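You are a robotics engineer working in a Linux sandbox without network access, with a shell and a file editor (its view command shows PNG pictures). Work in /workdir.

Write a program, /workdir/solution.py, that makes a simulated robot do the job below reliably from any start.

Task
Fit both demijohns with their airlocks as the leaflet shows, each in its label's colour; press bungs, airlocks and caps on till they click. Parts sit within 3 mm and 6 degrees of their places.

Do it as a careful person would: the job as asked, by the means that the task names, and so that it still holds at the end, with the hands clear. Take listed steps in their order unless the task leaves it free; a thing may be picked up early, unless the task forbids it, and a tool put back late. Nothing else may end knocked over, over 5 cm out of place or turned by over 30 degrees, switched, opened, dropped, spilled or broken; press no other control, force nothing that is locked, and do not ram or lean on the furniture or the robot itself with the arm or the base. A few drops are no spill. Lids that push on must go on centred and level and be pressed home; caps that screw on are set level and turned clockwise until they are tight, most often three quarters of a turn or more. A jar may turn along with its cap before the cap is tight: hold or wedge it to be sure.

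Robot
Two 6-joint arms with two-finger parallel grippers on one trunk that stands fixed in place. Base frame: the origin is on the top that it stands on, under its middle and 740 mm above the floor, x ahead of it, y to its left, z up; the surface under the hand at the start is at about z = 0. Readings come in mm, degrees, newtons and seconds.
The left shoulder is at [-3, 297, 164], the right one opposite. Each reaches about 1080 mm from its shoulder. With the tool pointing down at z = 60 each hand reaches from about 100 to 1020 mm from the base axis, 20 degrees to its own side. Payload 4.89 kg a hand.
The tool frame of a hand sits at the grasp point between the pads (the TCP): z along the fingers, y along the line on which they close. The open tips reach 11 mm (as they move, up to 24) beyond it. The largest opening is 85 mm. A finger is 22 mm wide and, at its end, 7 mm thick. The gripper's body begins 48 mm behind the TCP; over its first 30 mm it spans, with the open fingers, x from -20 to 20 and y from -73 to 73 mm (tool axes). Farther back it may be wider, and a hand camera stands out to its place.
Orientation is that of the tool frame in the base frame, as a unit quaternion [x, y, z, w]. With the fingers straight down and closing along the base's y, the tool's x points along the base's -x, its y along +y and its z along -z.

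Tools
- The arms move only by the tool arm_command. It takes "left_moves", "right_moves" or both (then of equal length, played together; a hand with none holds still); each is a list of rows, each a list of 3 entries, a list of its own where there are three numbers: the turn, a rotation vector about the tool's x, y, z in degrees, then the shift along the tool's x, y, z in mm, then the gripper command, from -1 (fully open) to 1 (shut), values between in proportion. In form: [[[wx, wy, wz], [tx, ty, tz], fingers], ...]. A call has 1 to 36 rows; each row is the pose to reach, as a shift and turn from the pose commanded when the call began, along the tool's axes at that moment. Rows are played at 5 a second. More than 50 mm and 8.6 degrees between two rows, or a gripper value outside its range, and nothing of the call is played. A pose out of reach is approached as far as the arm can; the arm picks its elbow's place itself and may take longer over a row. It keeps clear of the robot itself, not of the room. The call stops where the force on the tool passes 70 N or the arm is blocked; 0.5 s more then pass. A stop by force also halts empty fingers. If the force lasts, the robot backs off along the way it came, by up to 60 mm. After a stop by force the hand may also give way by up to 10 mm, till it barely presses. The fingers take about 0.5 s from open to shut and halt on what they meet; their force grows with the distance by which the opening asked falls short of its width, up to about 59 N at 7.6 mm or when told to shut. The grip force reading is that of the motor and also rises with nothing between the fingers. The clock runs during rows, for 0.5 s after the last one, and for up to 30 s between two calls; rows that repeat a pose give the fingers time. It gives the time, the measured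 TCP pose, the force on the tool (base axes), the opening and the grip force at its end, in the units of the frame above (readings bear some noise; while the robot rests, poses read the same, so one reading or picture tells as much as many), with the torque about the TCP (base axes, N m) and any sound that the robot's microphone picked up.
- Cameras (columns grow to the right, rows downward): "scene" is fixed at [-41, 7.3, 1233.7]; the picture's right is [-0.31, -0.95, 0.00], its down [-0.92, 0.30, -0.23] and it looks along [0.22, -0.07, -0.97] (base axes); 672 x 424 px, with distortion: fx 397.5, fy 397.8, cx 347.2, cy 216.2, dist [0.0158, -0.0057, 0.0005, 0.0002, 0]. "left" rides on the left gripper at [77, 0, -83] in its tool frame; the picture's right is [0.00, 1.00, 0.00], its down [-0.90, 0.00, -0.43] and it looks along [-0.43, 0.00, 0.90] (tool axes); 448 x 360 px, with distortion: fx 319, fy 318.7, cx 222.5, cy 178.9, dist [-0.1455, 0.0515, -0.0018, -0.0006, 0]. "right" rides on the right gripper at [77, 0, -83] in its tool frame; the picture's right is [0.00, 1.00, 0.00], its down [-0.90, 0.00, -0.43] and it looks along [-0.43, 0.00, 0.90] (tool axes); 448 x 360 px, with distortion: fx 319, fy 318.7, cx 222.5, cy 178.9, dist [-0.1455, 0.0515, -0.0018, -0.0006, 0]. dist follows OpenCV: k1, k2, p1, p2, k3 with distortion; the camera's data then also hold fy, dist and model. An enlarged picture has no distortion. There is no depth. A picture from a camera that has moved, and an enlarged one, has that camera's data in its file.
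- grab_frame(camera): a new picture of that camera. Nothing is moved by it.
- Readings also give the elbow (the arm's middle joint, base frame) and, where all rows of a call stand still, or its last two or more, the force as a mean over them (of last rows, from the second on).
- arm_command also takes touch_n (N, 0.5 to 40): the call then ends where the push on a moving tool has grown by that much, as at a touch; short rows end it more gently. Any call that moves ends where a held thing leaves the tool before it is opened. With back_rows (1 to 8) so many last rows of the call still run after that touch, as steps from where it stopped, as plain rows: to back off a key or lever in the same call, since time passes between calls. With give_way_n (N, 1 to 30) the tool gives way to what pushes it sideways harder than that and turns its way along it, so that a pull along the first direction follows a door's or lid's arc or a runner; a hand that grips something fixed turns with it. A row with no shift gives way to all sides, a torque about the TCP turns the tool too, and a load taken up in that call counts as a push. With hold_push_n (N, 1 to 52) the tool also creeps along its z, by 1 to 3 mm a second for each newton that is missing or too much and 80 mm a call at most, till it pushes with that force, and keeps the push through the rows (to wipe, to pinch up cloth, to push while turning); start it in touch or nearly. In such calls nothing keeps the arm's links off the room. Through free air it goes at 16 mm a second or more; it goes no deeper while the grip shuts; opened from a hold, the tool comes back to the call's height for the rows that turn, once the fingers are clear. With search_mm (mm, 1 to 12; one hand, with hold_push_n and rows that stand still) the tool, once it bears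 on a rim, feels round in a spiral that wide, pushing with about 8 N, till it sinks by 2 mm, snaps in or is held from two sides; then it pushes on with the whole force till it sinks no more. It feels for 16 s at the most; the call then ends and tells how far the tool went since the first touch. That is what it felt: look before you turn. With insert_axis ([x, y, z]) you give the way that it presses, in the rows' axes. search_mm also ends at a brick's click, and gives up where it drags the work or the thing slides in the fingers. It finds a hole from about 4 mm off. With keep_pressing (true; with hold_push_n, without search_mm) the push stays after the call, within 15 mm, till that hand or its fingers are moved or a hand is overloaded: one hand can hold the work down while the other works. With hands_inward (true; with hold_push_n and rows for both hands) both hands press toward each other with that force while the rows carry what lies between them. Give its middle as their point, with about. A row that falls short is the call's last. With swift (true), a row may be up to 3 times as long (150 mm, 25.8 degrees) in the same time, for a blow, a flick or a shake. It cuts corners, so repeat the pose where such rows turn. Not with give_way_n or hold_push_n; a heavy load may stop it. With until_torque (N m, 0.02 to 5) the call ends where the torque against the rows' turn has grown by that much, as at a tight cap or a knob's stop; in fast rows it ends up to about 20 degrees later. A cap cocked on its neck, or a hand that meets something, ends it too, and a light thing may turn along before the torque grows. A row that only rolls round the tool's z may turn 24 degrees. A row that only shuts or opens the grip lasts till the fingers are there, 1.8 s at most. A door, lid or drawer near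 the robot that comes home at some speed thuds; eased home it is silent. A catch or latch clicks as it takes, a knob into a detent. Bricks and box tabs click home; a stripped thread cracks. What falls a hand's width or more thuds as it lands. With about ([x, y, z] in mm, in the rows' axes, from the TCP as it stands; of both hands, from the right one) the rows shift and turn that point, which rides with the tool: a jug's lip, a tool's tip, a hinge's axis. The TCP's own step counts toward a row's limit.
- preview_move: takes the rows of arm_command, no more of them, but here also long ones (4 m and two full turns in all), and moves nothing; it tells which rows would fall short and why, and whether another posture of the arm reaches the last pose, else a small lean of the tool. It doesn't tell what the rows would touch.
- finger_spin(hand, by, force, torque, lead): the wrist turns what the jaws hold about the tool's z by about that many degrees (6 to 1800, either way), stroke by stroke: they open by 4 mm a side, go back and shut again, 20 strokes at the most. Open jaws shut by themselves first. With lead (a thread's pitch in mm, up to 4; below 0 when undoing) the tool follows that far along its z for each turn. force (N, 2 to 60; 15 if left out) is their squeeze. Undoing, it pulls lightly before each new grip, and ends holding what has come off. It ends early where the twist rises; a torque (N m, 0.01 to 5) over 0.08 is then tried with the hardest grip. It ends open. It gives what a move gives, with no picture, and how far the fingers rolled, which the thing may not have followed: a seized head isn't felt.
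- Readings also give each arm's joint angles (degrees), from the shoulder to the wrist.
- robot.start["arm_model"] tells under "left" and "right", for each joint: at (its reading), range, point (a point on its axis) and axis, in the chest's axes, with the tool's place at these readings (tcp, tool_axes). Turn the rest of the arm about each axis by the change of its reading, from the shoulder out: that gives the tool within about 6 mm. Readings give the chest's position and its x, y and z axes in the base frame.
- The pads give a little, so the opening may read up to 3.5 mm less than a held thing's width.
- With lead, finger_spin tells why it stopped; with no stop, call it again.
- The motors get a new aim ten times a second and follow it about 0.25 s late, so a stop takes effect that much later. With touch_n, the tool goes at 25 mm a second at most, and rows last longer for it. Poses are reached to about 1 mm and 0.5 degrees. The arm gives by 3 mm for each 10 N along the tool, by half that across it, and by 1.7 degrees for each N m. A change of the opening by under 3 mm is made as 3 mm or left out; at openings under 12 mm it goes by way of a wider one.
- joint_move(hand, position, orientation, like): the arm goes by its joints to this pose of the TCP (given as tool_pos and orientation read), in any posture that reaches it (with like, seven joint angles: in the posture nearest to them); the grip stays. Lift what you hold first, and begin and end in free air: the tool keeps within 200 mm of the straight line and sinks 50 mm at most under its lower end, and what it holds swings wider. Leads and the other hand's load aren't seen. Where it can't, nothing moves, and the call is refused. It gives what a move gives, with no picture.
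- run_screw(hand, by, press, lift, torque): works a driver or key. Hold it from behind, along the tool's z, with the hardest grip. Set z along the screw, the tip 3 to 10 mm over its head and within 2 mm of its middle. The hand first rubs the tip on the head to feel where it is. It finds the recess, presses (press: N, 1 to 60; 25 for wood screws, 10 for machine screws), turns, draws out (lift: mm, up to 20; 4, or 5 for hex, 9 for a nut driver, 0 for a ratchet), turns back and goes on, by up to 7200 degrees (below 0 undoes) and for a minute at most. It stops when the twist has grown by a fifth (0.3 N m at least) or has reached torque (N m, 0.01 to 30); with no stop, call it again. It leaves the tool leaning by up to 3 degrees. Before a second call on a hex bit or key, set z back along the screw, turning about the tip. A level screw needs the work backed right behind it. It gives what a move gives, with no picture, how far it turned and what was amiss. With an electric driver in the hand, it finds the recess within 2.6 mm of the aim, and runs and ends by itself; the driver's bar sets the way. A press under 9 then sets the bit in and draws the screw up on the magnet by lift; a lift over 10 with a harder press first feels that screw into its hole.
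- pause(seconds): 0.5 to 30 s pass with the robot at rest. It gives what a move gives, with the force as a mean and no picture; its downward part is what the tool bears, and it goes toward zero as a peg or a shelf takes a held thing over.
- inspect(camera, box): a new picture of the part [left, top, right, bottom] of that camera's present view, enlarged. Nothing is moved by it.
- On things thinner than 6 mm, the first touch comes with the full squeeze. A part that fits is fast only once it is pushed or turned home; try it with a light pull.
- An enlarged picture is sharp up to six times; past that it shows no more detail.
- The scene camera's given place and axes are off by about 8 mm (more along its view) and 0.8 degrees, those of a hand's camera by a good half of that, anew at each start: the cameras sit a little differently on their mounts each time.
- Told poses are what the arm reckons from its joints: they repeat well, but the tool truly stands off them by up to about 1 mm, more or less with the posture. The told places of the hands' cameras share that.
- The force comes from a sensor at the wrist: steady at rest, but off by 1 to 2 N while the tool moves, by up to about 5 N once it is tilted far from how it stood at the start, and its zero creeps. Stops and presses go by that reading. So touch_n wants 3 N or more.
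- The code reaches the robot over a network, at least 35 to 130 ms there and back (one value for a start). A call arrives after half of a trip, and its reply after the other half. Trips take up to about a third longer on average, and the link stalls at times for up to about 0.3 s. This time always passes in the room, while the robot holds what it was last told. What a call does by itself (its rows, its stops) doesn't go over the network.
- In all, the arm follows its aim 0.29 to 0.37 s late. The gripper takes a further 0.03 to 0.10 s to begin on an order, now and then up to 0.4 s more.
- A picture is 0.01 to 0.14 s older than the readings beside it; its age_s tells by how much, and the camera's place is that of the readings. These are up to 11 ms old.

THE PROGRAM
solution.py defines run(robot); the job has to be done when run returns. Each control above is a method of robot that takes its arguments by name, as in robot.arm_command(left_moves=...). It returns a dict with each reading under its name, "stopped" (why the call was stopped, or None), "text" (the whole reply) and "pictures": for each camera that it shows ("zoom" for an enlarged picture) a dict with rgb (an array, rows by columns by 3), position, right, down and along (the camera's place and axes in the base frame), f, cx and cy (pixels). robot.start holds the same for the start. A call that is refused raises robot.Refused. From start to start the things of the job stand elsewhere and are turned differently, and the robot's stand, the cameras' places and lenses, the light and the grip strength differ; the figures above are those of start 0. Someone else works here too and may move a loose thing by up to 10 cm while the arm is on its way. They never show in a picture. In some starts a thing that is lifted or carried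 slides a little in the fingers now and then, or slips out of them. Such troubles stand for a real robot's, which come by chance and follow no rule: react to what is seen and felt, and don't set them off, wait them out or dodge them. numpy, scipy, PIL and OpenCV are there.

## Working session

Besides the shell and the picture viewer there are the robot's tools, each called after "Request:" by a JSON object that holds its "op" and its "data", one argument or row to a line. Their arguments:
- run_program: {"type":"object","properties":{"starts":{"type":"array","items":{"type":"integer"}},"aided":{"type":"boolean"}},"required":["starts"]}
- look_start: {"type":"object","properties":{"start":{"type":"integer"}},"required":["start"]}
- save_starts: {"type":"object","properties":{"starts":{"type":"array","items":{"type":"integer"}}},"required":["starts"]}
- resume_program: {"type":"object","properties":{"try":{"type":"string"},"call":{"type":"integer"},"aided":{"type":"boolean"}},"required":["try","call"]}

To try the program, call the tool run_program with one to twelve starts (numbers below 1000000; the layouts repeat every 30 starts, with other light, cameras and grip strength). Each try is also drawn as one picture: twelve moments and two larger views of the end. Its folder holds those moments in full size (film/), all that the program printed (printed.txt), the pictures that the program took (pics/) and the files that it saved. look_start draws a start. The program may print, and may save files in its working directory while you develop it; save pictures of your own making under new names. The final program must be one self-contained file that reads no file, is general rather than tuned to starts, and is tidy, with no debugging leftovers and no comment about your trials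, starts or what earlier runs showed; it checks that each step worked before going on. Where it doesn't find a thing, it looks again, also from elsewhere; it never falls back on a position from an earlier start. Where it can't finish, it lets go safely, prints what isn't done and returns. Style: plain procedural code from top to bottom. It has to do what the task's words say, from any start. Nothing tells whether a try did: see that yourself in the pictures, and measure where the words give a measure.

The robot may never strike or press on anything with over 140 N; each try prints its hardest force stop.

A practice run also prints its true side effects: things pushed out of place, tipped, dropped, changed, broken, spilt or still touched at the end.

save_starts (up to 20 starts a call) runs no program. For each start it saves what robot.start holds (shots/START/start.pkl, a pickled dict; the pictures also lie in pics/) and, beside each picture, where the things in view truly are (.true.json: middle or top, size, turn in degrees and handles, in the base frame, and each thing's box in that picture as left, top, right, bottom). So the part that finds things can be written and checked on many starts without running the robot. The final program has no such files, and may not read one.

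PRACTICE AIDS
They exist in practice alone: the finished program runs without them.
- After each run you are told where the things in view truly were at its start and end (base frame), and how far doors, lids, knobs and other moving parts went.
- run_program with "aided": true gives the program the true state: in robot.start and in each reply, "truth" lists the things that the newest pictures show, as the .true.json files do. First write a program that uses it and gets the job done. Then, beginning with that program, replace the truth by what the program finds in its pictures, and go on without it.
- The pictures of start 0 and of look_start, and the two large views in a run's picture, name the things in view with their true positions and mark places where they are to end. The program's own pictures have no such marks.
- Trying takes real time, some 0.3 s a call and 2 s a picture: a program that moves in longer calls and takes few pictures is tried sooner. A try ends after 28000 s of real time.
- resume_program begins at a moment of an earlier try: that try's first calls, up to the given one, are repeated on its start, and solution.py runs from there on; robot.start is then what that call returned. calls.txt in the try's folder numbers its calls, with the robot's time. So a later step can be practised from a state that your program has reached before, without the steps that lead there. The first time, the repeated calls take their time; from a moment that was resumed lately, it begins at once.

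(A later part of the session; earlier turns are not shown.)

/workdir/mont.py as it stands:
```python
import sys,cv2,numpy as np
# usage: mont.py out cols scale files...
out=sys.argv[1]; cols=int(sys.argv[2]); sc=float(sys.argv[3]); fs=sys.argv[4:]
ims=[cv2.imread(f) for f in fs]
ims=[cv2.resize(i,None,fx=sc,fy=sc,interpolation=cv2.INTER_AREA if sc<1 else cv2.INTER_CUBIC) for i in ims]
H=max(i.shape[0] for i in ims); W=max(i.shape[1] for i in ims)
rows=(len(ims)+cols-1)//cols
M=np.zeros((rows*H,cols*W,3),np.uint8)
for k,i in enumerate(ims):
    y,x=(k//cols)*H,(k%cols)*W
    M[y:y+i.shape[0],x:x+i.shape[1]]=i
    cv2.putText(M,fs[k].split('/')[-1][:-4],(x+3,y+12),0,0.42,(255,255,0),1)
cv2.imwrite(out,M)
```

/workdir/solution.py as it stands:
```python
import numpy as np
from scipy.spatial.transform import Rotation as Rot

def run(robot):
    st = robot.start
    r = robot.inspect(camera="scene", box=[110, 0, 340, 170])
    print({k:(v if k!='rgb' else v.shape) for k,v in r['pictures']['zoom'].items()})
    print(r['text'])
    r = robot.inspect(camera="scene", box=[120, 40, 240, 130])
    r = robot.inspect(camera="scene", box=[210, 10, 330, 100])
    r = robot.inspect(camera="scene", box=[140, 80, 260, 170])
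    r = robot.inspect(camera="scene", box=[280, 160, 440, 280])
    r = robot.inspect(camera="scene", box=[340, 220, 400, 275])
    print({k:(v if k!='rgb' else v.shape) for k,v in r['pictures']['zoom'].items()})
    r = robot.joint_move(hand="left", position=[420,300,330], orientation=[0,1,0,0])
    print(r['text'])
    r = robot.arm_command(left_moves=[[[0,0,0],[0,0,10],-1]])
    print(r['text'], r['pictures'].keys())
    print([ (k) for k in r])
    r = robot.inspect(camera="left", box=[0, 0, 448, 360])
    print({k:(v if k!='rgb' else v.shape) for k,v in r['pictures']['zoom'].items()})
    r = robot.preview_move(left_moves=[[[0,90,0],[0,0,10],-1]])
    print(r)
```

View /workdir/pics/a.png

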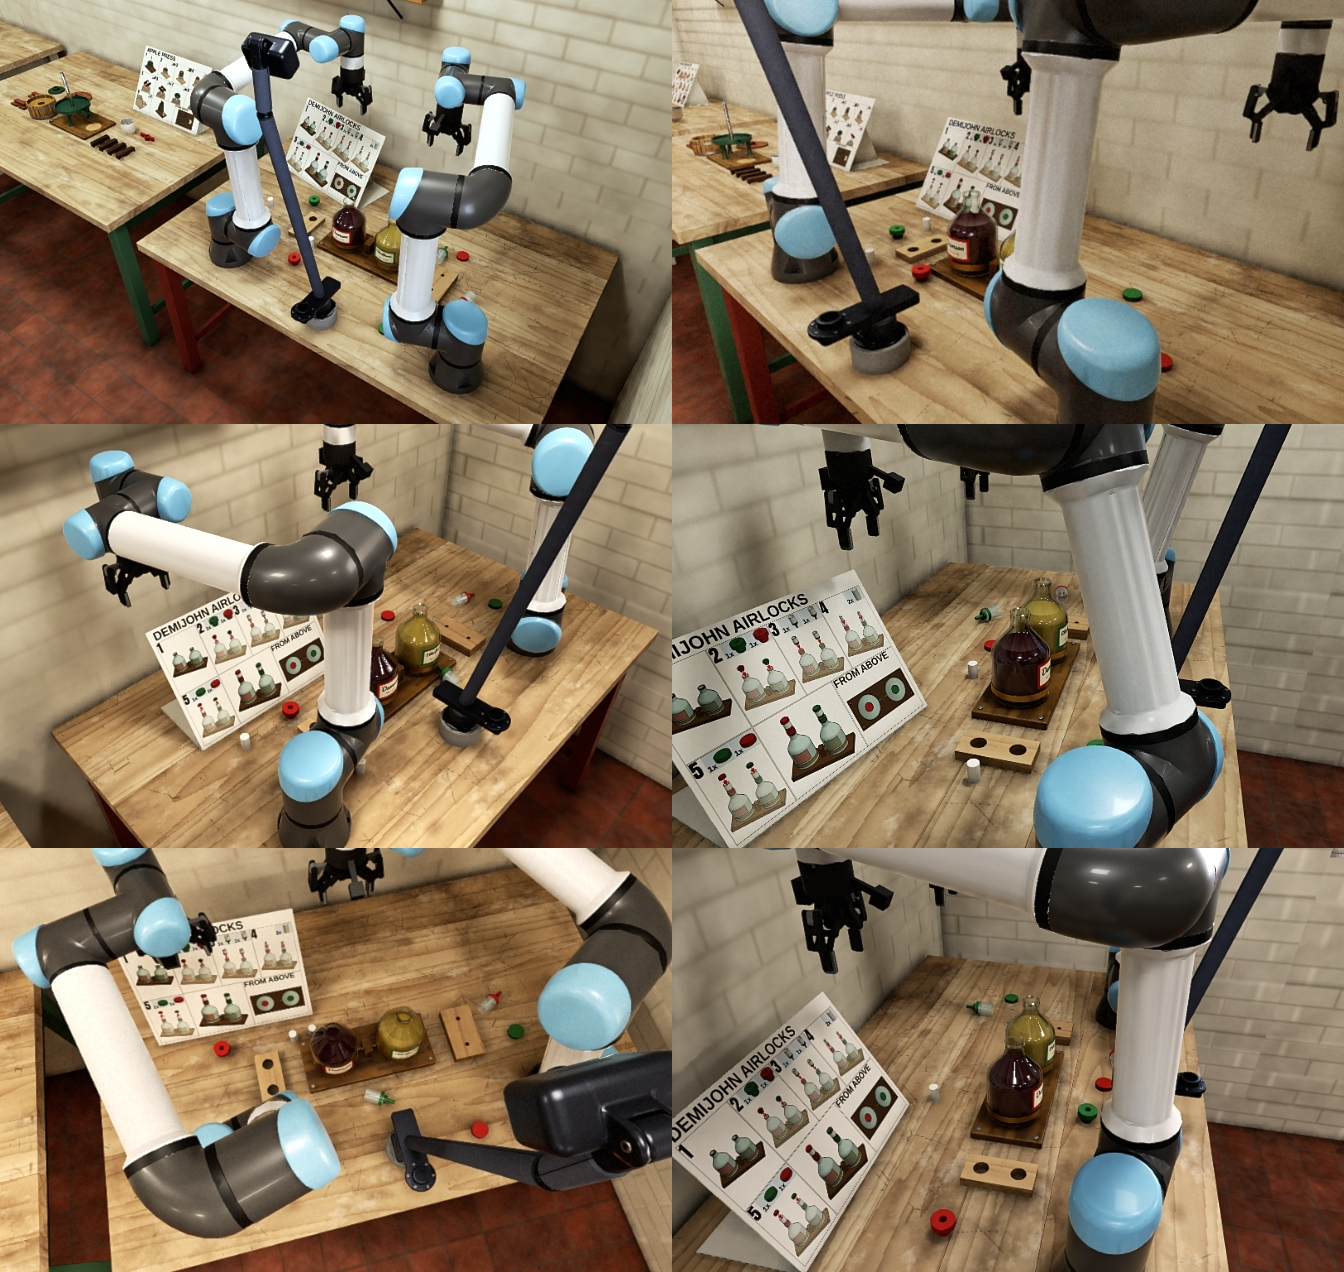

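```bash
mkdir -p /workdir/dev; cd /workdir/dev; cat > base.py <<'EOF'
import numpy as np, cv2, pickle, json
from scipy.spatial.transform import Rotation as Rot
np.set_printoptions(precision=2,suppress=True,linewidth=150)
S={}
def unit(v):
    v=np.asarray(v,float); return v/np.linalg.norm(v,axis=-1,keepdims=True)
def make(R,p):
    T=np.eye(4);T[:3,:3]=R;T[:3,3]=p;return T
def pose(h,r=None):
    r=r or S['r']
    return make(Rot.from_quat(r[h+'_orientation']).as_matrix(),r[h+'_tool_pos'])
def call(name,**k):
    r=getattr(S['robot'],name)(**k)
    if 'left_tool_pos' in r: S['r']=r
    return r
def frame(z,y,p):
    z=unit(z);y=np.asarray(y,float);y=unit(y-z*(y@z));return make(np.c_[np.cross(y,z),y,z],p)
def down(p,yaw=0):
    a=np.radians(yaw);return frame([0,0,-1],[-np.sin(a),np.cos(a),0],p)
def move(h,T,grip=None,step=40,ang=7,hold=0,**k):
    if grip is not None: S['g'+h]=grip
    T0=pose(h);D=np.linalg.inv(T0)@T
    w=Rot.from_matrix(D[:3,:3]).as_rotvec(degrees=True);t=D[:3,3]
    n=int(max(1,np.ceil(np.linalg.norm(w)/ang),np.ceil(np.linalg.norm(t)/step)))
    n=min(n,36-hold)
    rows=[[list(w*min(i/n,1)),list(t*min(i/n,1)),S.get('g'+h,-1)] for i in range(1,n+1+hold)]
    r=call('arm_command',**{h+'_moves':rows},**k)
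    if r['stopped']: print('STOP',r['stopped'])
    return r
def jm(h,T,like=None):
    k={} if like is None else {'like':list(like)}
    r=call('joint_move',hand=h,position=list(T[:3,3]),orientation=list(Rot.from_matrix(T[:3,:3]).as_quat()),**k)
    if r['stopped']: print('STOP',r['stopped'])
    return r
a=np.radians(25.46)
CAM=make(np.c_[[0,1,0],[-np.cos(a),0,-np.sin(a)],[-np.sin(a),0,np.cos(a)]],[77,0,-83])
def viewpose(target,campos,right):
    return frame(np.array(target,float)-campos,np.cross(np.array(target,float)-campos,right),campos)@np.linalg.inv(CAM)
def zoom(h,p,size,tag=None):
    C=pose(h)@CAM;q=C[:3,:3].T@(np.array(p,float)-C[:3,3]);x=q[:2]/q[2];r2=x@x
    u=319*x*(1-.1455*r2+.0515*r2*r2)+[222.5,178.9];hw=max(319*size/2/q[2],30)
    r=call('inspect',camera=h,box=[int(max(0,u[0]-hw*1.24)),int(max(0,u[1]-hw)),int(min(448,u[0]+hw*1.24)),int(min(360,u[1]+hw))])
    return keep(r,'zoom',h,tag)
def grab(h,tag=None):
    return keep(call('grab_frame',camera=h),h,h,tag)
def keep(r,c,h,tag):
    p=dict(r['pictures'][c]);p['hand']=h;p['tag']=tag;p['left']=pose('left');p['rightT']=pose('right')
    S.setdefault('pics',[]).append(p);return p
def dump():
    pickle.dump(S['pics'],open('dump.pkl','wb'))
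def truth(name):
    return [t for t in S['truth'] if t['name']==name]
def lines(r,h):
    print('   ',r['stopped'],'|',[l for l in r['text'].split('\n') if not l.startswith(('right_' if h=='left' else 'left_','chest',h+'_elbow',h+' joints'))])
EOF
cat > ex1.py <<'EOF'
def run(robot):
    S['robot']=robot;S['r']=robot.start;S['truth']=robot.start['truth']
    try: go()
    finally: dump()
def go():
    L,R='left','right'
    # calibration views
    for h,s in ((R,-1),(L,1)):
        c=np.array([430,s*380,0.]) if h==R else np.array([330,300,0.])
        for yaw in (0,-80,80,-150,150):
            T=down(c+[0,0,330],yaw)
            T[:3,3]+=T[:3,0]*40
            try: jm(h,T)
            except S['robot'].Refused as e: print('ref',e);continue
            call('pause',seconds=0.5)
            grab(h,'cal')
        jm(h,down([400,s*400,420]))
    # demijohns
    for cp,rt in (([310,-200,420],[1,0,0]),([450,-50,450],[0,1,0]),([200,-20,480],[0,1,0]),([400,-350,300],[1,0,0]),([310,-47,480],[0,1,0])):
        try: jm(R,viewpose([310,-47,180],np.array(cp,float),rt))
        except S['robot'].Refused as e: print('ref',e);continue
        call('pause',seconds=0.5)
        grab(R,'dj');zoom(R,[310,-47,120],260,'dj');zoom(R,[310,-47,190],80,'neck')
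    jm(R,down([400,-400,420]))
    VIEW=viewpose([420,60,430],np.array([420,-200,430.]),[1,0,0])
    jm(R,VIEW)
    for name,k,z in (('red bung',0,27),('bubble cup',0,32)):
        c=np.array(truth(name)[k]['centre'])
        jm(L,down([c[0],c[1],250],0))
        move(L,down([c[0],c[1],z+14],0),-0.6)
        zoom(L,c,90,name)
        r=move(L,pose(L),1,hold=4);lines(r,L)
        move(L,down([c[0],c[1],350],0))
        zoom(L,pose(L)[:3,3]-[0,0,20],90,name)
        jm(L,down([420,60,450],0));call('pause',seconds=0.5)
        zoom(R,[420,60,425],70,name);grab(R,'grip')
        jm(L,frame([0,-1,-1],[1,0,0],[420,80,450]));call('pause',seconds=0.5)
        zoom(R,[420,60,430],70,name);grab(R,'grip')
        jm(L,down([c[0],c[1],350],0))
        move(L,down([c[0],c[1],z+14.5],0))
        move(L,pose(L),-1,hold=3)
        move(L,down([c[0],c[1],350],0))
    for yaw in (0,90):
        jm(L,down([420,150,350],yaw))
        for g in (-1,0,1):
            r=move(L,pose(L),g,hold=4);lines(r,L);grab(R,'grip');grab(L,'fing')
EOF
cat base.py ex1.py > ../solution.py
```

```text
(no output)
```

Request:
{"op": "run_program", "data": {
  "starts": [3],
  "aided": true
}}

```text
start 3: the program crashed; ended at 83 s after 59 calls; force stops 0; side effects: none; picture: runs/005_start3/film.png
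truly, at the start (base frame, mm): bubble cup middle [177.0, 234.0, 18.0], turned -120.0 degrees; bubble cup middle [168.0, 77.0, 18.0], turned 132.0 degrees; red bung middle [256.0, 427.0, 15.0], turned 114.0 degrees; red airlock middle [383.0, -160.0, 21.0], turned -138.0 degrees; red airlock cap middle [378.0, -372.0, 6.0], turned 165.0 degrees; green bung middle [210.0, 161.0, 15.0], turned -8.0 degrees; green airlock middle [201.0, -11.0, 18.0], turned -15.0 degrees; green airlock cap middle [203.0, -373.0, 6.0], turned 53.0 degrees; airlock leaflet middle [601.0, 317.0, 133.0], turned -69.0 degrees; airlock block middle [310.0, -230.0, 14.0], turned -90.0 degrees; bung block middle [310.0, 290.0, 10.0], turned -90.0 degrees
truly, at the end (base frame, mm): bubble cup middle [177.0, 234.0, 18.0], turned -120.0 degrees; bubble cup middle [168.0, 77.0, 18.0], turned 132.0 degrees; red bung middle [256.0, 427.0, 15.0], turned 114.0 degrees; red airlock middle [383.0, -160.0, 21.0], turned -138.0 degrees; red airlock cap middle [378.0, -372.0, 6.0], turned 165.0 degrees; green bung middle [210.0, 161.0, 15.0], turned -8.0 degrees; green airlock middle [201.0, -11.0, 18.0], turned -15.0 degrees; green airlock cap middle [203.0, -373.0, 6.0], turned 53.0 degrees; airlock leaflet middle [601.0, 317.0, 133.0], turned -69.0 degrees; bung block middle [310.0, 290.0, 10.0], turned -90.0 degrees; airlock block middle [310.0, -230.0, 14.0], turned -90.0 degrees
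Traceback (most recent call last):
  File "solution.py", line 57, in run
    try: go()
         ~~^^
  File "solution.py", line 80, in go
    jm(R,VIEW)
    ~~^^^^^^^^
  File "solution.py", line 32, in jm
    r=call('joint_move',hand=h,position=list(T[:3,3]),orientation=list(Rot.from_matrix(T[:3,:3]).as_quat()),**k)
  File "solution.py", line 13, in call
    r=getattr(S['robot'],name)(**k)
Refused: it found no way there; nothing moved
```

```bash
cd /workdir; ls runs/005_start3 runs/005_start3/pics | grep -v json | tr '\n' ' '; cat runs/005_start3/printed.txt | head; python3 mont.py pics/a.png 4 0.75 $(ls runs/005_start3/pics/*.png | grep -v 000_ | head -24)
```

```text
runs/005_start3: calls.txt dump.pkl film film.png pics printed.txt solution.py  runs/005_start3/pics: 000_left.png 000_right.png 000_scene.png 003_right.png 007_right.png 011_right.png 015_right.png 019_right.png 024_left.png 027_left.png 031_left.png 035_left.png 039_left.png 044_right.png 045_zoom.png 046_zoom.png 050_right.png 051_zoom.png 052_zoom.png 055_right.png 056_zoom.png 057_zoom.png 061_right.png 062_zoom.png 063_zoom.png 066_right.png 067_zoom.png 068_zoom.png Traceback (most recent call last):
  File "<frozen runpy>", line 203, in _run_module_as_main
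  File "<frozen runpy>", line 88, in _run_code
  File "solution.py", line 57, in run
    try: go()
         ~~^^
  File "solution.py", line 80, in go
    jm(R,VIEW)
```

View /workdir/pics/a.png

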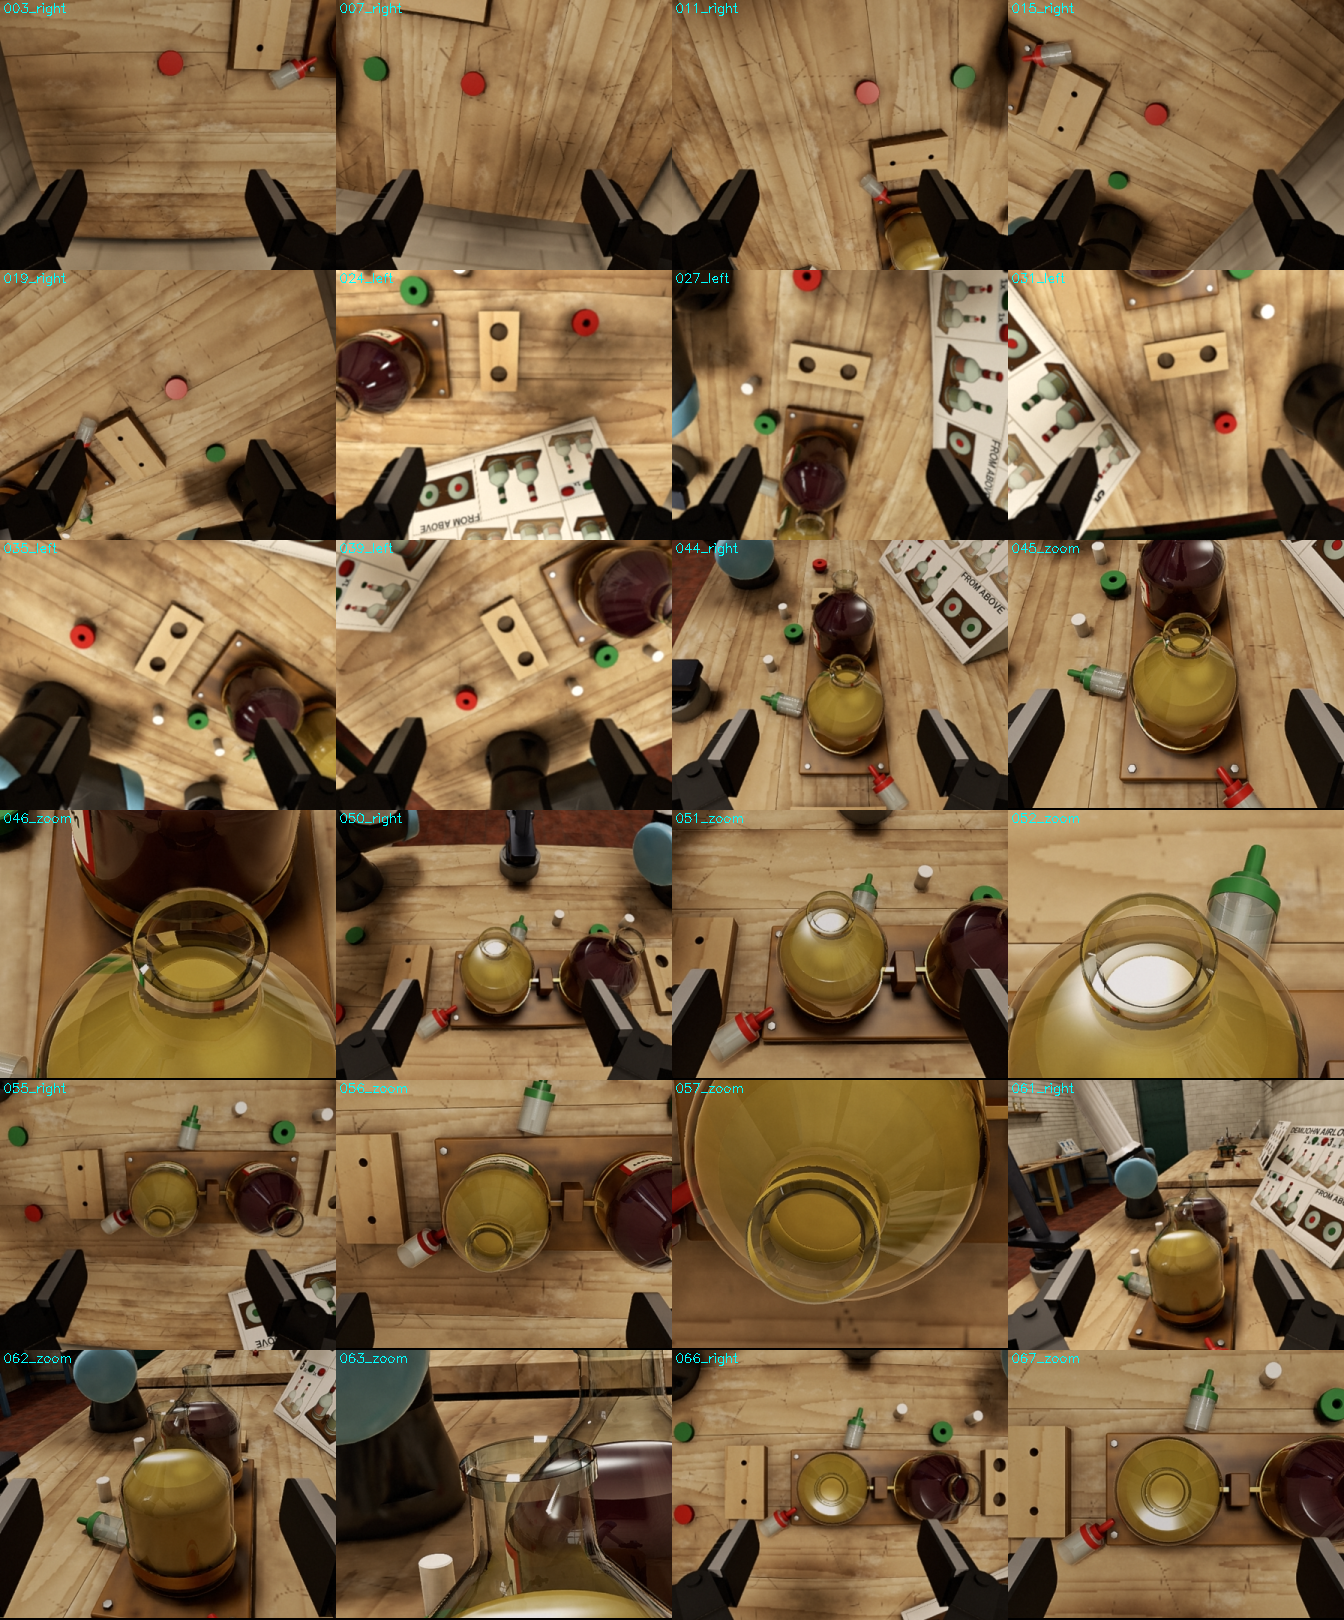

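```bash
cd /workdir/dev; cat > geo.py <<'EOF'
from base import *
from scipy.optimize import least_squares
def camT(p,fix=None):
    R=np.c_[p['right'],p['down'],p['along']];U,_,V=np.linalg.svd(R);T=make(U@V,p['position'])
    if fix is not None: T=T@make(Rot.from_rotvec(fix[3:],degrees=True).as_matrix(),fix[:3])
    return T
def proj(p,P,fix=None):
    T=camT(p,fix);q=(np.asarray(P,float)-T[:3,3])@T[:3,:3];z=np.maximum(q[...,2],1e-3);x=q[...,0]/z;y=q[...,1]/z
    if 'dist' in p:
        k1,k2,p1,p2,_=p['dist'];r2=np.minimum(x*x+y*y,4);g=1+k1*r2+k2*r2*r2
        x,y=x*g+2*p1*x*y+p2*(r2+2*x*x),y*g+p1*(r2+2*y*y)+2*p2*x*y
    return np.stack([p['f']*x+p['cx'],p.get('fy',p['f'])*y+p['cy']],-1)
def rays(p,uv,fix=None):
    uv=np.asarray(uv,float).reshape(-1,1,2);K=np.array([[p['f'],0,p['cx']],[0,p.get('fy',p['f']),p['cy']],[0,0,1]])
    x=cv2.undistortPointsIter(uv,K,np.array(p.get('dist',np.zeros(5)),float),None,None,(3,20,1e-8)).reshape(-1,2)
    T=camT(p,fix);return T[:3,3],np.c_[x,np.ones(len(x))]@T[:3,:3].T
def onz(p,uv,z,fix=None):
    o,d=rays(p,uv,fix);return o+d*((z-o[2])/d[:,2])[:,None]
def ortho(p,x0,x1,y0,y1,res,z=0,fix=None):
    X,Y=np.meshgrid(np.arange(x1,x0,-res),np.arange(y1,y0,-res),indexing='ij')
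    uv=proj(p,np.stack([X,Y,X*0+z],-1),fix).astype(np.float32)
    return cv2.remap(p['rgb'],uv[...,0],uv[...,1],cv2.INTER_CUBIC),uv
def calib(ps):
    sift=cv2.SIFT_create(contrastThreshold=0.012,edgeThreshold=8,enable_precise_upscale=True);F=[]
    for p in ps:
        c=onz(p,[222,130],0)[0];x1,y1=c[0]+350,c[1]+350;res=1.25
        im,uv=ortho(p,c[0]-350,x1,c[1]-350,y1,res)
        m=((uv[...,0]>6)&(uv[...,0]<442)&(uv[...,1]>6)&(uv[...,1]<354)&((uv[...,1]<220)|(abs(uv[...,0]-222)<80))).astype(np.uint8)
        k,d=sift.detectAndCompute(cv2.cvtColor(im,cv2.COLOR_RGB2GRAY),m)
        pt=np.array([q.pt for q in k]);P=np.c_[x1-pt[:,1]*res,y1-pt[:,0]*res,0*pt[:,0]]
        F.append((P,proj(p,P),d))
    M=[]
    for i in range(len(ps)):
        for j in range(i):
            mask=(np.linalg.norm(F[i][0][:,None]-F[j][0][None],axis=2)<30).astype(np.uint8)
            mm=[m[0] for m in cv2.BFMatcher().knnMatch(F[i][2],F[j][2],2,mask) if len(m)==2 and m[0].distance<0.7*m[1].distance and m[0].distance<260]
            if len(mm)>3: M.append((i,j,F[i][1][[m.queryIdx for m in mm]],F[j][1][[m.trainIdx for m in mm]]))
    def res(x): return np.concatenate([(onz(ps[i],a,0,x)-onz(ps[j],b,0,x))[:,:2].ravel() for i,j,a,b in M]+[x[:3]/20,x[3:]/2])
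    x=np.zeros(6)
    for sc in (4,1.5,0.6): x=least_squares(res,x,loss='cauchy',f_scale=sc).x
    r=res(x)[:-6].reshape(-1,2);e=np.linalg.norm(r,axis=1)
    print(x,len(e),(e<1.5).sum(),np.median(e))
    k=0
    for i,j,a,b in M:
        rr=r[k:k+len(a)];k+=len(a);print('  ',i,j,len(a),np.median(rr,0),end=';')
    print()
    return x
if __name__=='__main__':
    D=pickle.load(open('../runs/005_start3/dump.pkl','rb'))
    for h in ('right','left'):
        ps=[p for p in D if p['hand']==h and p['tag']=='cal']
        calib(ps);calib(ps[:3]);calib(ps[2:])
        T=ps[0]['rightT' if h=='right' else 'left'];print(np.linalg.inv(T)@camT(ps[0]))
    calib([p for p in D if p['hand']=='right' and 'dist' in p and p['along'][2]<-0.6])
EOF
time python3 geo.py
```

```text
[ -0.33 -71.5  422.74  24.86 -38.1    0.16] 3935 3935 0.5112437031242222
   1 0 408 [0.15 0.67];   2 0 480 [-0.19  0.14];   2 1 409 [-0.33 -0.55];   3 0 251 [-0.57  0.15];   3 1 425 [-0.63 -0.53];   3 2 327 [-0.4   0.07];   4 0 315 [-0.22  0.26];   4 1 403 [-0.23 -0.48];   4 2 467 [-0.06  0.13];   4 3 450 [0.35 0.04];
[ -0.77 -71.4  423.29 -33.76 -29.48  77.57] 1297 1297 0.2322573868405405
   1 0 408 [-0.01  0.27];   2 0 480 [-0.08  0.19];   2 1 409 [-0.1  -0.01];
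[ -0.47 -71.51 421.19   1.32   7.88   0.05] 1244 1244 0.0743574386528718
   1 0 327 [ 0.01 -0.01];   2 0 467 [0.04 0.03];   2 1 450 [-0.    0.02];
[[  0.    -0.9   -0.43  77.7 ]
 [  1.     0.    -0.    -0.2 ]
 [  0.    -0.43   0.9  -82.6 ]
 [  0.     0.     0.     1.  ]]
[  0.44 -71.53 423.21  66.71   7.24  -0.14] 2012 1335 0.7202922538144738
   1 0 243 [ 0.74 -0.23];   2 0 222 [-1.49 -0.07];   2 1 150 [-2.22  0.11];   3 0 203 [ 0.39 -0.01];   3 1 261 [-0.32  0.23];   3 2 194 [1.93 0.08];   4 0 133 [0.6  0.49];   4 1 136 [0.   0.54];   4 2 213 [2.26 0.41];   4 3 257 [0.26 0.39];
[ -0.58 -71.83 423.24  24.97 -48.27   0.26] 615 614 0.25809232144360916
   1 0 243 [0.09 0.19];   2 0 222 [0.01 0.24];   2 1 150 [-0.12  0.02];
[ -3.34 -61.28 369.63   0.     4.56  -8.84] 664 602 1.1031022688168417
   1 0 194 [ 0.31 -0.23];   2 0 213 [1.01 0.64];   2 1 257 [0.66 0.87];
[[  0.    -0.9   -0.43  78.2 ]
 [  1.     0.     0.    -0.6 ]
 [  0.    -0.43   0.9  -82.7 ]
 [  0.     0.     0.     1.  ]]
[ 0.26  4.08 -5.09 -0.12  0.24 -0.01] 6551 5289 0.5719019937106841
   1 0 408 [0.16 0.1 ];   2 0 480 [0.13 0.18];   2 1 409 [-0.08  0.05];   3 0 251 [0.04 0.  ];   3 1 425 [-0.08 -0.03];   3 2 327 [-0.02 -0.09];   4 0 315 [ 0.03 -0.01];   4 1 403 [-0.09 -0.13];   4 2 467 [-0.06 -0.16];   4 3 450 [ 0.01 -0.09];   5 0 9 [0.02 0.01];   5 3 6 [-0.04  0.13];   5 4 7 [-0.08 -0.17];   6 0 21 [0.04 0.07];   6 1 6 [-0.12 -0.14];   6 2 54 [-0.14 -0.34];   6 3 26 [-0.05 -0.33];   6 4 73 [ 0.02 -0.04];   6 5 196 [-0.13 -0.2 ];   7 0 97 [ 0.25 -0.  ];   7 1 74 [0.01 0.19];   7 2 145 [ 0.23 -0.16];   7 3 98 [ 0.32 -0.03];   7 4 152 [ 0.19 -0.05];   7 5 136 [ 0.24 -0.22];   7 6 119 [0.38 0.03];   8 0 67 [ 0.12 -0.  ];   8 1 64 [-0.07  0.01];   8 2 108 [ 0.21 -0.14];   8 3 102 [ 0.21 -0.13];   8 4 150 [ 0.12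 -0.05];   8 5 239 [ 0.17 -0.27];   8 6 304 [0.29 0.05];   8 7 363 [-0.16  0.03];
real	0m11.103s
user	0m15.305s
sys	0m0.963s
```

```bash
cd /workdir/dev; cat > t1.py <<'EOF'
from geo import *
D=pickle.load(open('../runs/005_start3/dump.pkl','rb'))
for p in D:
    T=p['rightT' if p['hand']=='right' else 'left'];X=np.linalg.inv(T)@camT(p)
    print(p['hand'],p['tag'],X[:3,3],Rot.from_matrix((np.linalg.inv(CAM)@X)[:3,:3]).as_rotvec(degrees=True))
for s in range(0,30,3):
    st=pickle.load(open(f'../shots/{s}/start.pkl','rb'))
    print(s,[ (np.linalg.inv(pose(h,st))@camT(st['pictures'][h]))[:3,3] for h in('left','right')])
EOF
python3 t1.py
```

```text
right cal [ 77.7  -0.2 -82.6] [-0.01 -0.01 -0.04]
right cal [ 77.97  -0.17 -82.3 ] [-0.13 -0.05 -0.03]
right cal [ 77.74  -0.28 -82.8 ] [ 0.01  0.09 -0.05]
right cal [ 77.71  -0.04 -82.69] [ 0.03  0.01 -0.06]
right cal [ 77.7   -0.26 -82.76] [-0.02  0.09 -0.03]
left cal [ 78.2  -0.6 -82.7] [ 0.    0.   -0.11]
left cal [ 78.11  -0.53 -82.62] [-0.05 -0.02 -0.08]
left cal [ 78.1   -0.63 -82.6 ] [0.01 0.11 0.03]
left cal [ 78.19  -0.72 -82.94] [-0.05 -0.06 -0.06]
left cal [ 78.04  -0.63 -83.09] [ 0.01  0.06 -0.01]
right dj [ 77.92  -0.2  -82.75] [-0.01 -0.05 -0.02]
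right dj [ 77.92  -0.2  -82.75] [-0.01 -0.04 -0.02]
right neck [ 77.92  -0.2  -82.75] [-0.01 -0.04 -0.02]
right dj [ 78.11  -0.35 -82.47] [-0.   -0.03 -0.09]
right dj [ 78.11  -0.35 -82.47] [-0.01 -0.03 -0.08]
right neck [ 78.11  -0.35 -82.47] [-0.01 -0.03 -0.08]
right dj [ 77.83  -0.04 -82.61] [-0.02 -0.08 -0.1 ]
right dj [ 77.83  -0.04 -82.61] [-0.02 -0.08 -0.1 ]
right neck [ 77.83  -0.04 -82.61] [-0.02 -0.08 -0.1 ]
right dj [ 77.76  -0.29 -82.49] [-0.01 -0.12  0.08]
right dj [ 77.76  -0.29 -82.49] [-0.01 -0.12  0.08]
right neck [ 77.76  -0.29 -82.49] [-0.01 -0.12  0.08]
right dj [ 77.83  -0.12 -82.62] [-0.01 -0.06 -0.16]
right dj [ 77.83  -0.12 -82.62] [-0.01 -0.06 -0.16]
right neck [ 77.83  -0.12 -82.62] [-0.01 -0.06 -0.16]
0 [array([ 78.43,  -0.47, -83.06]), array([ 77.6,  -0.4, -82.7])]
3 [array([ 78.2,  -0.7, -83.1]), array([ 77.9,  -0.2, -82.5])]
6 [array([ 78.2,  -0.7, -82.8]), array([ 77.7,  -0.2, -82.5])]
9 [array([ 78.1,  -0.8, -82.8]), array([ 77.9,  -0.1, -82.8])]
12 [array([ 77.93,  -0.41, -83.06]), array([ 77.9,  -0.1, -82.7])]
15 [array([ 78. ,  -0.4, -82.6]), array([ 77.9,   0.1, -82.9])]
18 [array([ 78.1,  -0.4, -82.7]), array([ 77.47,  -0.19, -82.85])]
21 [array([ 78.53,  -0.5 , -82.86]), array([ 77.6,   0. , -82.7])]
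24 [array([ 77.8,  -0.5, -82.7]), array([ 77.8,  -0.3, -82.7])]
27 [array([ 78.1,  -0.4, -82.9]), array([ 77.93,  -0.11, -82.76])]
```

```bash
cd /workdir/dev; cat > t2.py <<'EOF'
from geo import *
D=pickle.load(open('../runs/005_start3/dump.pkl','rb'))
fix=np.array([0.26,4.08,-5.09,-0.12,0.24,-0.01])
ps=[p for p in D if p['hand']=='right' and p['tag'] in('dj','neck')]
def bolts(p,z):
    im=p['rgb'].astype(float);w=im.min(2)/(im.max(2)+1)
    m=((w>0.7)&(im.min(2)>110)).astype(np.uint8);n,l,st,c=cv2.connectedComponentsWithStats(m)
    return [(c[i],st[i,4]) for i in range(1,n) if st[i,4]>5]
for g in ([245,-126],[375,-126],[245,186],[375,186]):
    A=np.zeros((3,3));b=np.zeros(3);k=0
    for p in ps:
        for c,a in bolts(p,0):
            P=onz(p,c,18,fix)[0]
            if np.linalg.norm(P[:2]-g)<16:
                o,d=rays(p,c,fix);d=unit(d[0]);Q=np.eye(3)-np.outer(d,d);A+=Q;b+=Q@o;k+=1;print('   ',P,a)
    if k>1:print(g,k,np.linalg.solve(A,b))
# side plane ortho of view 062/063: plane through axis facing the camera
out=[]
for p,(r,z0,z1,res) in ((ps[10],(110,-20,260,0.4)),(ps[11],(40,150,240,0.1286))):
    C=camT(p,fix);ax=np.array([310,-47,0.]);d=ax-C[:3,3];d[2]=0;d=unit(d);s=np.cross(d,[0,0,1]);print(C[:3,3])
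    Z,Sx=np.meshgrid(np.arange(z1,z0,-res),np.arange(-r,r,res),indexing='ij')
    uv=proj(p,ax+Sx[...,None]*s+Z[...,None]*[0,0,1],fix).astype(np.float32)
    im=cv2.remap(p['rgb'],uv[...,0],uv[...,1],cv2.INTER_CUBIC)[:700].copy()
    stp=20 if res>0.3 else 10
    for z in range(0,260,stp):
        y=int((z1-z)/res);cv2.line(im,(0,y),(25,y),(0,255,255),1);cv2.putText(im,str(z),(27,y+4),0,0.4,(0,255,255))
    for x in range(-100,101,stp):
        u=int((x+r)/res);cv2.line(im,(u,0),(u,15),(0,255,255),1);cv2.putText(im,str(x),(u-8,28),0,0.35,(0,255,255))
    out.append(im)
cv2.imwrite('../pics/a.png',np.hstack(out)[:,:,::-1])
EOF
python3 t2.py
```

```text
    [ 258.84 -127.05   18.  ] 45
    [ 259.17 -127.23   18.  ] 79
    [ 258.19 -129.39   18.  ] 17
    [ 257.98 -129.1    18.  ] 38
    [ 259.31 -125.24   18.  ] 49
    [ 259.4  -128.01   18.  ] 14
    [ 260.06 -128.1    18.  ] 62
    [ 257.76 -125.26   18.  ] 35
    [ 257.95 -125.26   18.  ] 85
    [ 259.03 -128.2    18.  ] 28
    [ 259.28 -127.95   18.  ] 57
    [ 259.64 -125.53   18.  ] 139
[245, -126] 12 [ 259.42 -127.32   20.34]
    [ 379.47 -127.36   18.  ] 36
    [ 380.12 -127.19   18.  ] 73
    [ 378.75 -128.71   18.  ] 31
    [ 378.87 -128.31   18.  ] 75
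    [ 378.72 -126.04   18.  ] 33
    [ 379.34 -127.97   18.  ] 21
    [ 379.44 -127.93   18.  ] 49
    [ 377.88 -125.69   18.  ] 33
[375, -126] 8 [ 379.01 -127.48   19.63]
    [259.38 189.66  18.  ] 21
    [237.36 195.27  18.  ] 257
    [237.27 193.32  18.  ] 554
    [248.   198.37  18.  ] 1993
[245, 186] 4 [248.92 179.59  27.92]
    [378.51 193.02  18.  ] 12
[ 401.62 -355.4   298.99]
[ 401.62 -355.4   298.99]
```

View /workdir/pics/a.png

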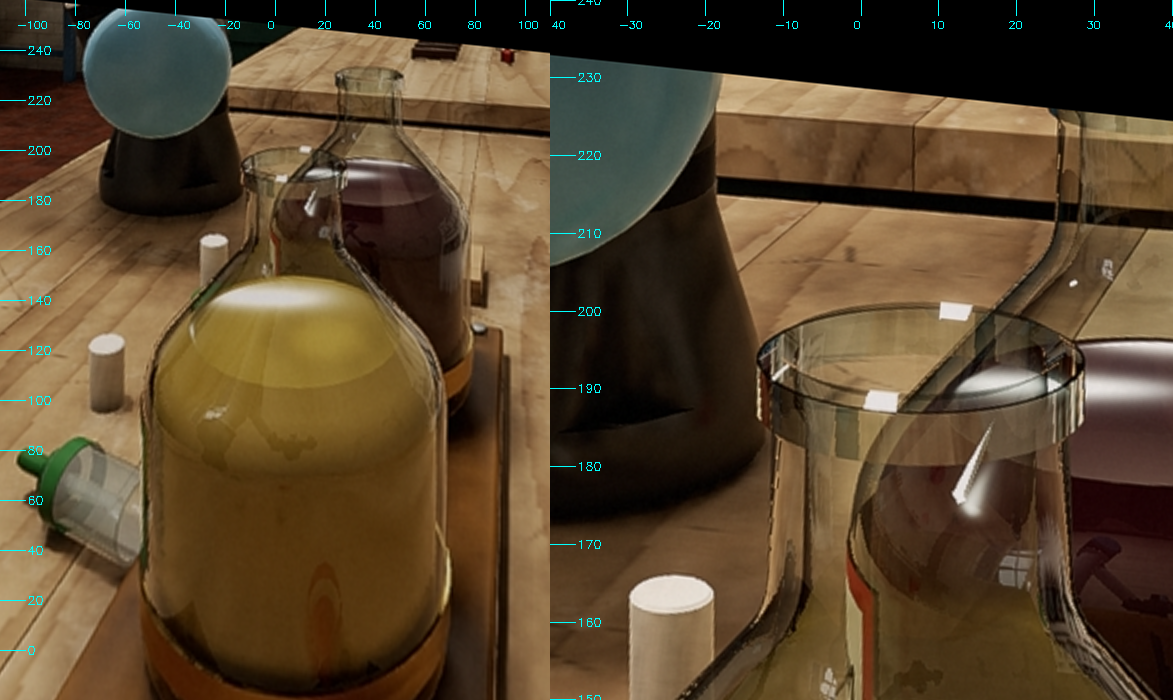

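```bash
cd /workdir/dev; cat > t3.py <<'EOF'
from geo import *
D=pickle.load(open('../runs/005_start3/dump.pkl','rb'))
fix=np.array([0.26,4.08,-5.09,-0.12,0.24,-0.01])
ps=[p for p in D if p['hand']=='right' and p['tag']=='neck']
out=[]
for p in ps[:3]+ps[4:]:
    res=0.18;im,_=ortho(p,290,350,-80,-20,res,194,fix)
    c=int(30/res)
    for r in (21,17):
        for a in range(0,360,15): cv2.circle(im,(int(round(30/res+r/res*np.cos(np.radians(a)))),int(round(30/res+r/res*np.sin(np.radians(a))))),1,(0,255,255),-1)
    out.append(im)
a=np.hstack(out)
p=[p for p in D if p['hand']=='right' and p['tag']=='dj'][-2]
im,_=ortho(p,220,420,-280,386,666/a.shape[1],18,fix)
p=[p for p in D if p['hand']=='right' and p['tag']=='dj'][4]
im2,_=ortho(p,220,420,-280,386,666/a.shape[1],18,fix)
W=min(a.shape[1],im.shape[1])
cv2.imwrite('../pics/a.png',np.vstack([a[:,:W],im[:,:W],im2[:,:W]])[:,:,::-1])
EOF
python3 t3.py
```

```text
(no output)
```

View /workdir/pics/a.png

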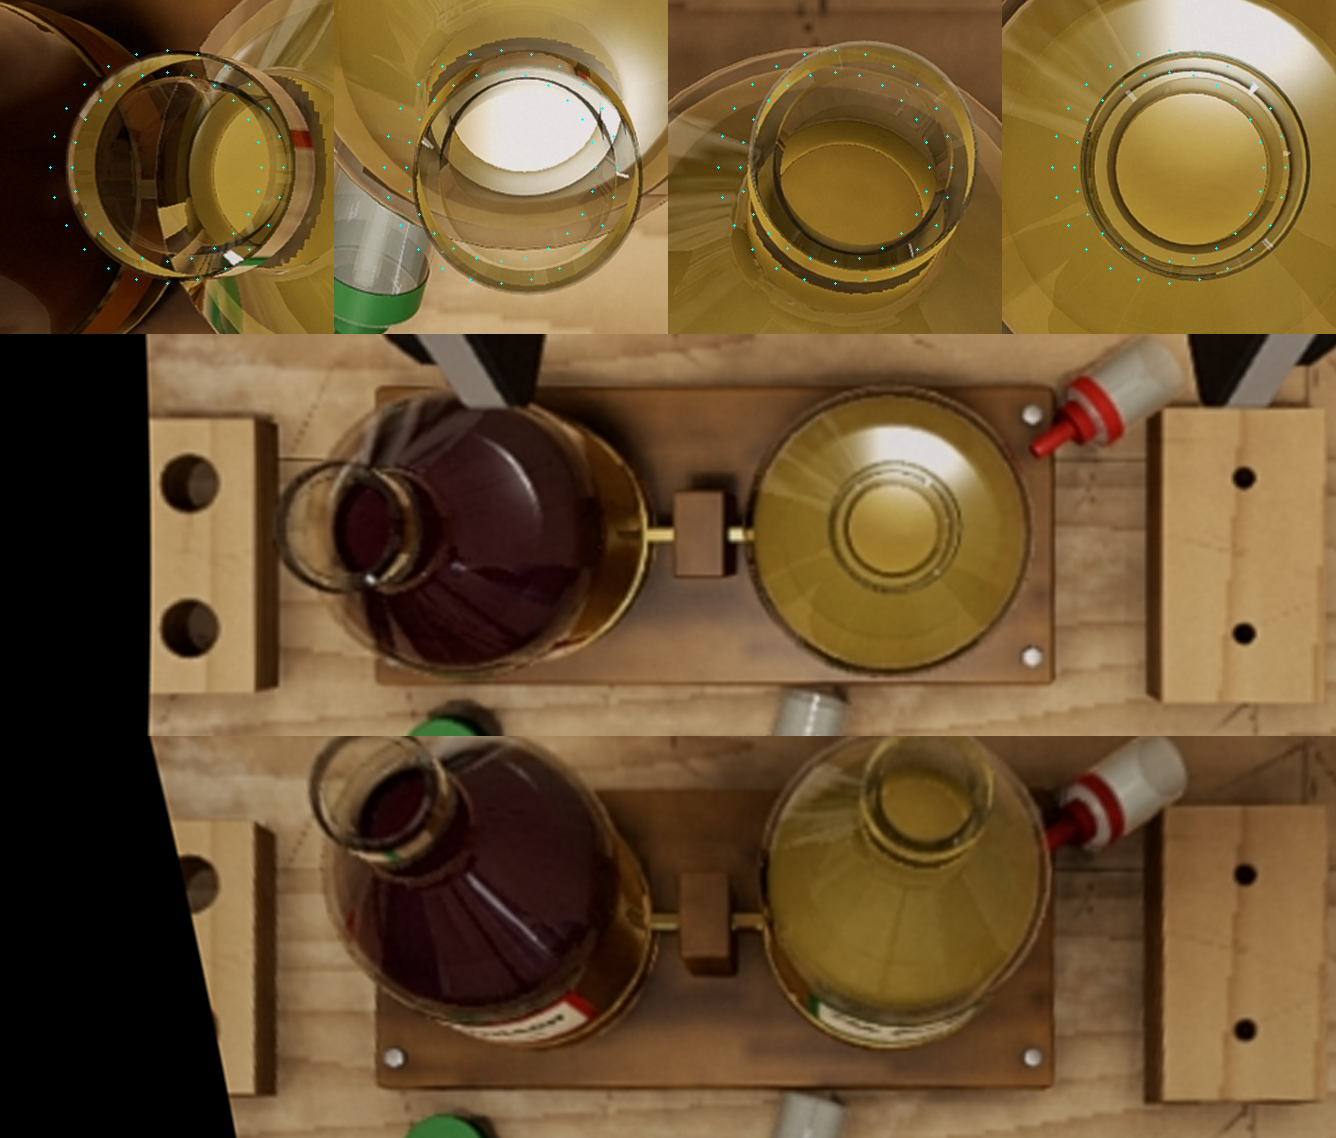

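```bash
cd /workdir/dev; cat > kin.py <<'EOF'
LO=np.array([-170,-95,2,-66,-170,-175.]);HI=np.array([170,112,164,273,170,175.])
R0=np.array([[-1.,0,0],[0,0,1],[0,1,0]]);MIR=np.diag([1.,-1,1,1])
def ik(h,T,flip=1,back=False):
    if h=='left':T=MIR@T@MIR
    W=T[:3,3]-242*T[:3,2]-[60,-420,164]
    d=np.hypot(W[0],W[1])
    if d<135:return None
    q1=np.arctan2(W[1],W[0])-(np.pi-np.arcsin(134/d) if back else np.arcsin(134/d))
    Z=Rot.from_rotvec([0,0,-q1]).as_matrix();A=Z@T[:3,:3]@R0.T;W=Z@W
    q5=flip*np.arccos(np.clip(A[1,1],-1,1))
    th=np.arctan2(-A[0,1]*flip,-A[2,1]*flip);q6=np.arctan2(-A[1,0]*flip,A[1,2]*flip)
    px,pz=W[0]-100*np.cos(th),W[2]+100*np.sin(th)
    c=(px*px+pz*pz-425**2-392**2)/(2*425*392)
    if abs(c)>1:return None
    q3=np.arccos(c);q2=np.arctan2(px,pz)-np.arctan2(392*np.sin(q3),425+392*c)
    q=np.degrees([q1,q2,q3,q2+q3-th,q5,q6]);q=(q-LO+5)%360+LO-5
    return q if (q>LO).all() and (q<HI).all() else None
def like(q): return [q[0],q[1],0,*q[2:]]
EOF
cat > t4.py <<'EOF'
from base import *
exec(open('kin.py').read())
for s in (0,5):
    st=pickle.load(open(f'../shots/{s}/start.pkl','rb'))
    for h in('left','right'):print(ik(h,pose(h,st)),st[h+'_joint angles'])
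for cp in ([420,-200,430],[450,-150,430],[500,-150,430],[350,-150,430],[400,-100,400],[400,-150,350]):
  for tg in ([420,60,430],[520,60,430],[560,20,400]):
    T=viewpose(tg,np.array(cp,float),np.cross(np.array(tg,float)-cp,[0,0,1]));print(cp,tg,ik('right',T),ik('right',T,-1))
EOF
python3 t4.py
```

```text
[26.91  6.34 70.41 76.91 89.95 26.91] [26.9, 6.4, 0.0, 70.3, 76.8, 90.0, 26.9]
[-30.47 -18.62  93.61  74.99  90.   -30.47] [-30.5, -18.6, 0.0, 93.6, 74.9, 90.0, -30.5]
[-9.14  2.35 85.28 87.51 90.02 -9.14] [-9.1, 2.3, 0.0, 85.3, 87.6, 90.0, -9.1]
[13.84  4.51 80.7  85.25 89.89 13.73] [13.9, 4.5, 0.0, 80.7, 85.3, 89.9, 13.7]
[420, -200, 430] [420, 60, 430] [ -3.94  21.   109.45 -41.34  25.74 -80.9 ] [ -3.94   1.88 140.6  150.69 -25.74  99.1 ]
[420, -200, 430] [520, 60, 430] None [ -3.09 -11.52 138.17  93.73 -30.8   53.  ]
[420, -200, 430] [560, 20, 400] None [ -3.95 -16.38 134.51  63.76 -33.77  30.79]
[450, -150, 430] [420, 60, 430] [  3.72  27.76  98.53 -44.53  25.81 -79.83] [  3.72   9.79 131.68 150.64 -25.81 100.17]
[450, -150, 430] [520, 60, 430] None [  4.94  -3.33 129.64  86.5  -34.03  44.84]
[450, -150, 430] [560, 20, 400] [   4.8    23.6   124.58  264.78   40.84 -159.25] [  4.8   -7.83 126.13  54.9  -40.84  20.75]
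[500, -150, 430] [420, 60, 430] [  3.88  32.16  85.08 -31.24  30.28 -54.62] [  3.88  23.5  119.71 174.73 -30.28 125.38]
[500, -150, 430] [520, 60, 430] None [  3.44   7.08 125.02 114.14 -26.87  70.03]
[500, -150, 430] [560, 20, 400] [   1.71   29.6   110.26  268.35   26.31 -144.52] [  1.71   0.02 120.42  68.93 -26.31  35.48]
[350, -150, 430] [420, 60, 430] None [  6.77 -18.33 140.49  80.35 -35.22  42.41]
[350, -150, 430] [520, 60, 430] None [ 12.06 -19.61 138.09  59.95 -55.42  19.16]
[350, -150, 430] [560, 20, 400] [  15.22   16.13  140.79  267.67   67.62 -171.79] [ 15.22 -21.65 135.8   44.89 -67.62   8.21]
[400, -100, 400] [420, 60, 430] [  16.48   34.62  109.54  -64.7    42.16 -126.63] [ 16.48   5.06 133.71 109.91 -42.16  53.37]
[400, -100, 400] [520, 60, 430] None [ 20.31   0.37 131.92  81.03 -63.29  19.83]
[400, -100, 400] [560, 20, 400] [  23.21   30.47  125.48  272.05   77.69 -174.04] [ 23.21  -3.44 130.51  63.18 -77.69   5.96]
[400, -150, 350] [420, 60, 430] [  13.15   39.79  109.73  -47.46   49.03 -114.98] [ 13.15  16.88 139.65 139.54 -49.03  65.02]
[400, -150, 350] [520, 60, 430] [  14.2    40.87  115.68  -59.38   58.67 -144.34] [ 14.2   10.24 139.66 113.97 -58.67  35.66]
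[400, -150, 350] [560, 20, 400] None [ 14.51   5.12 139.91  97.29 -64.99  21.01]
```

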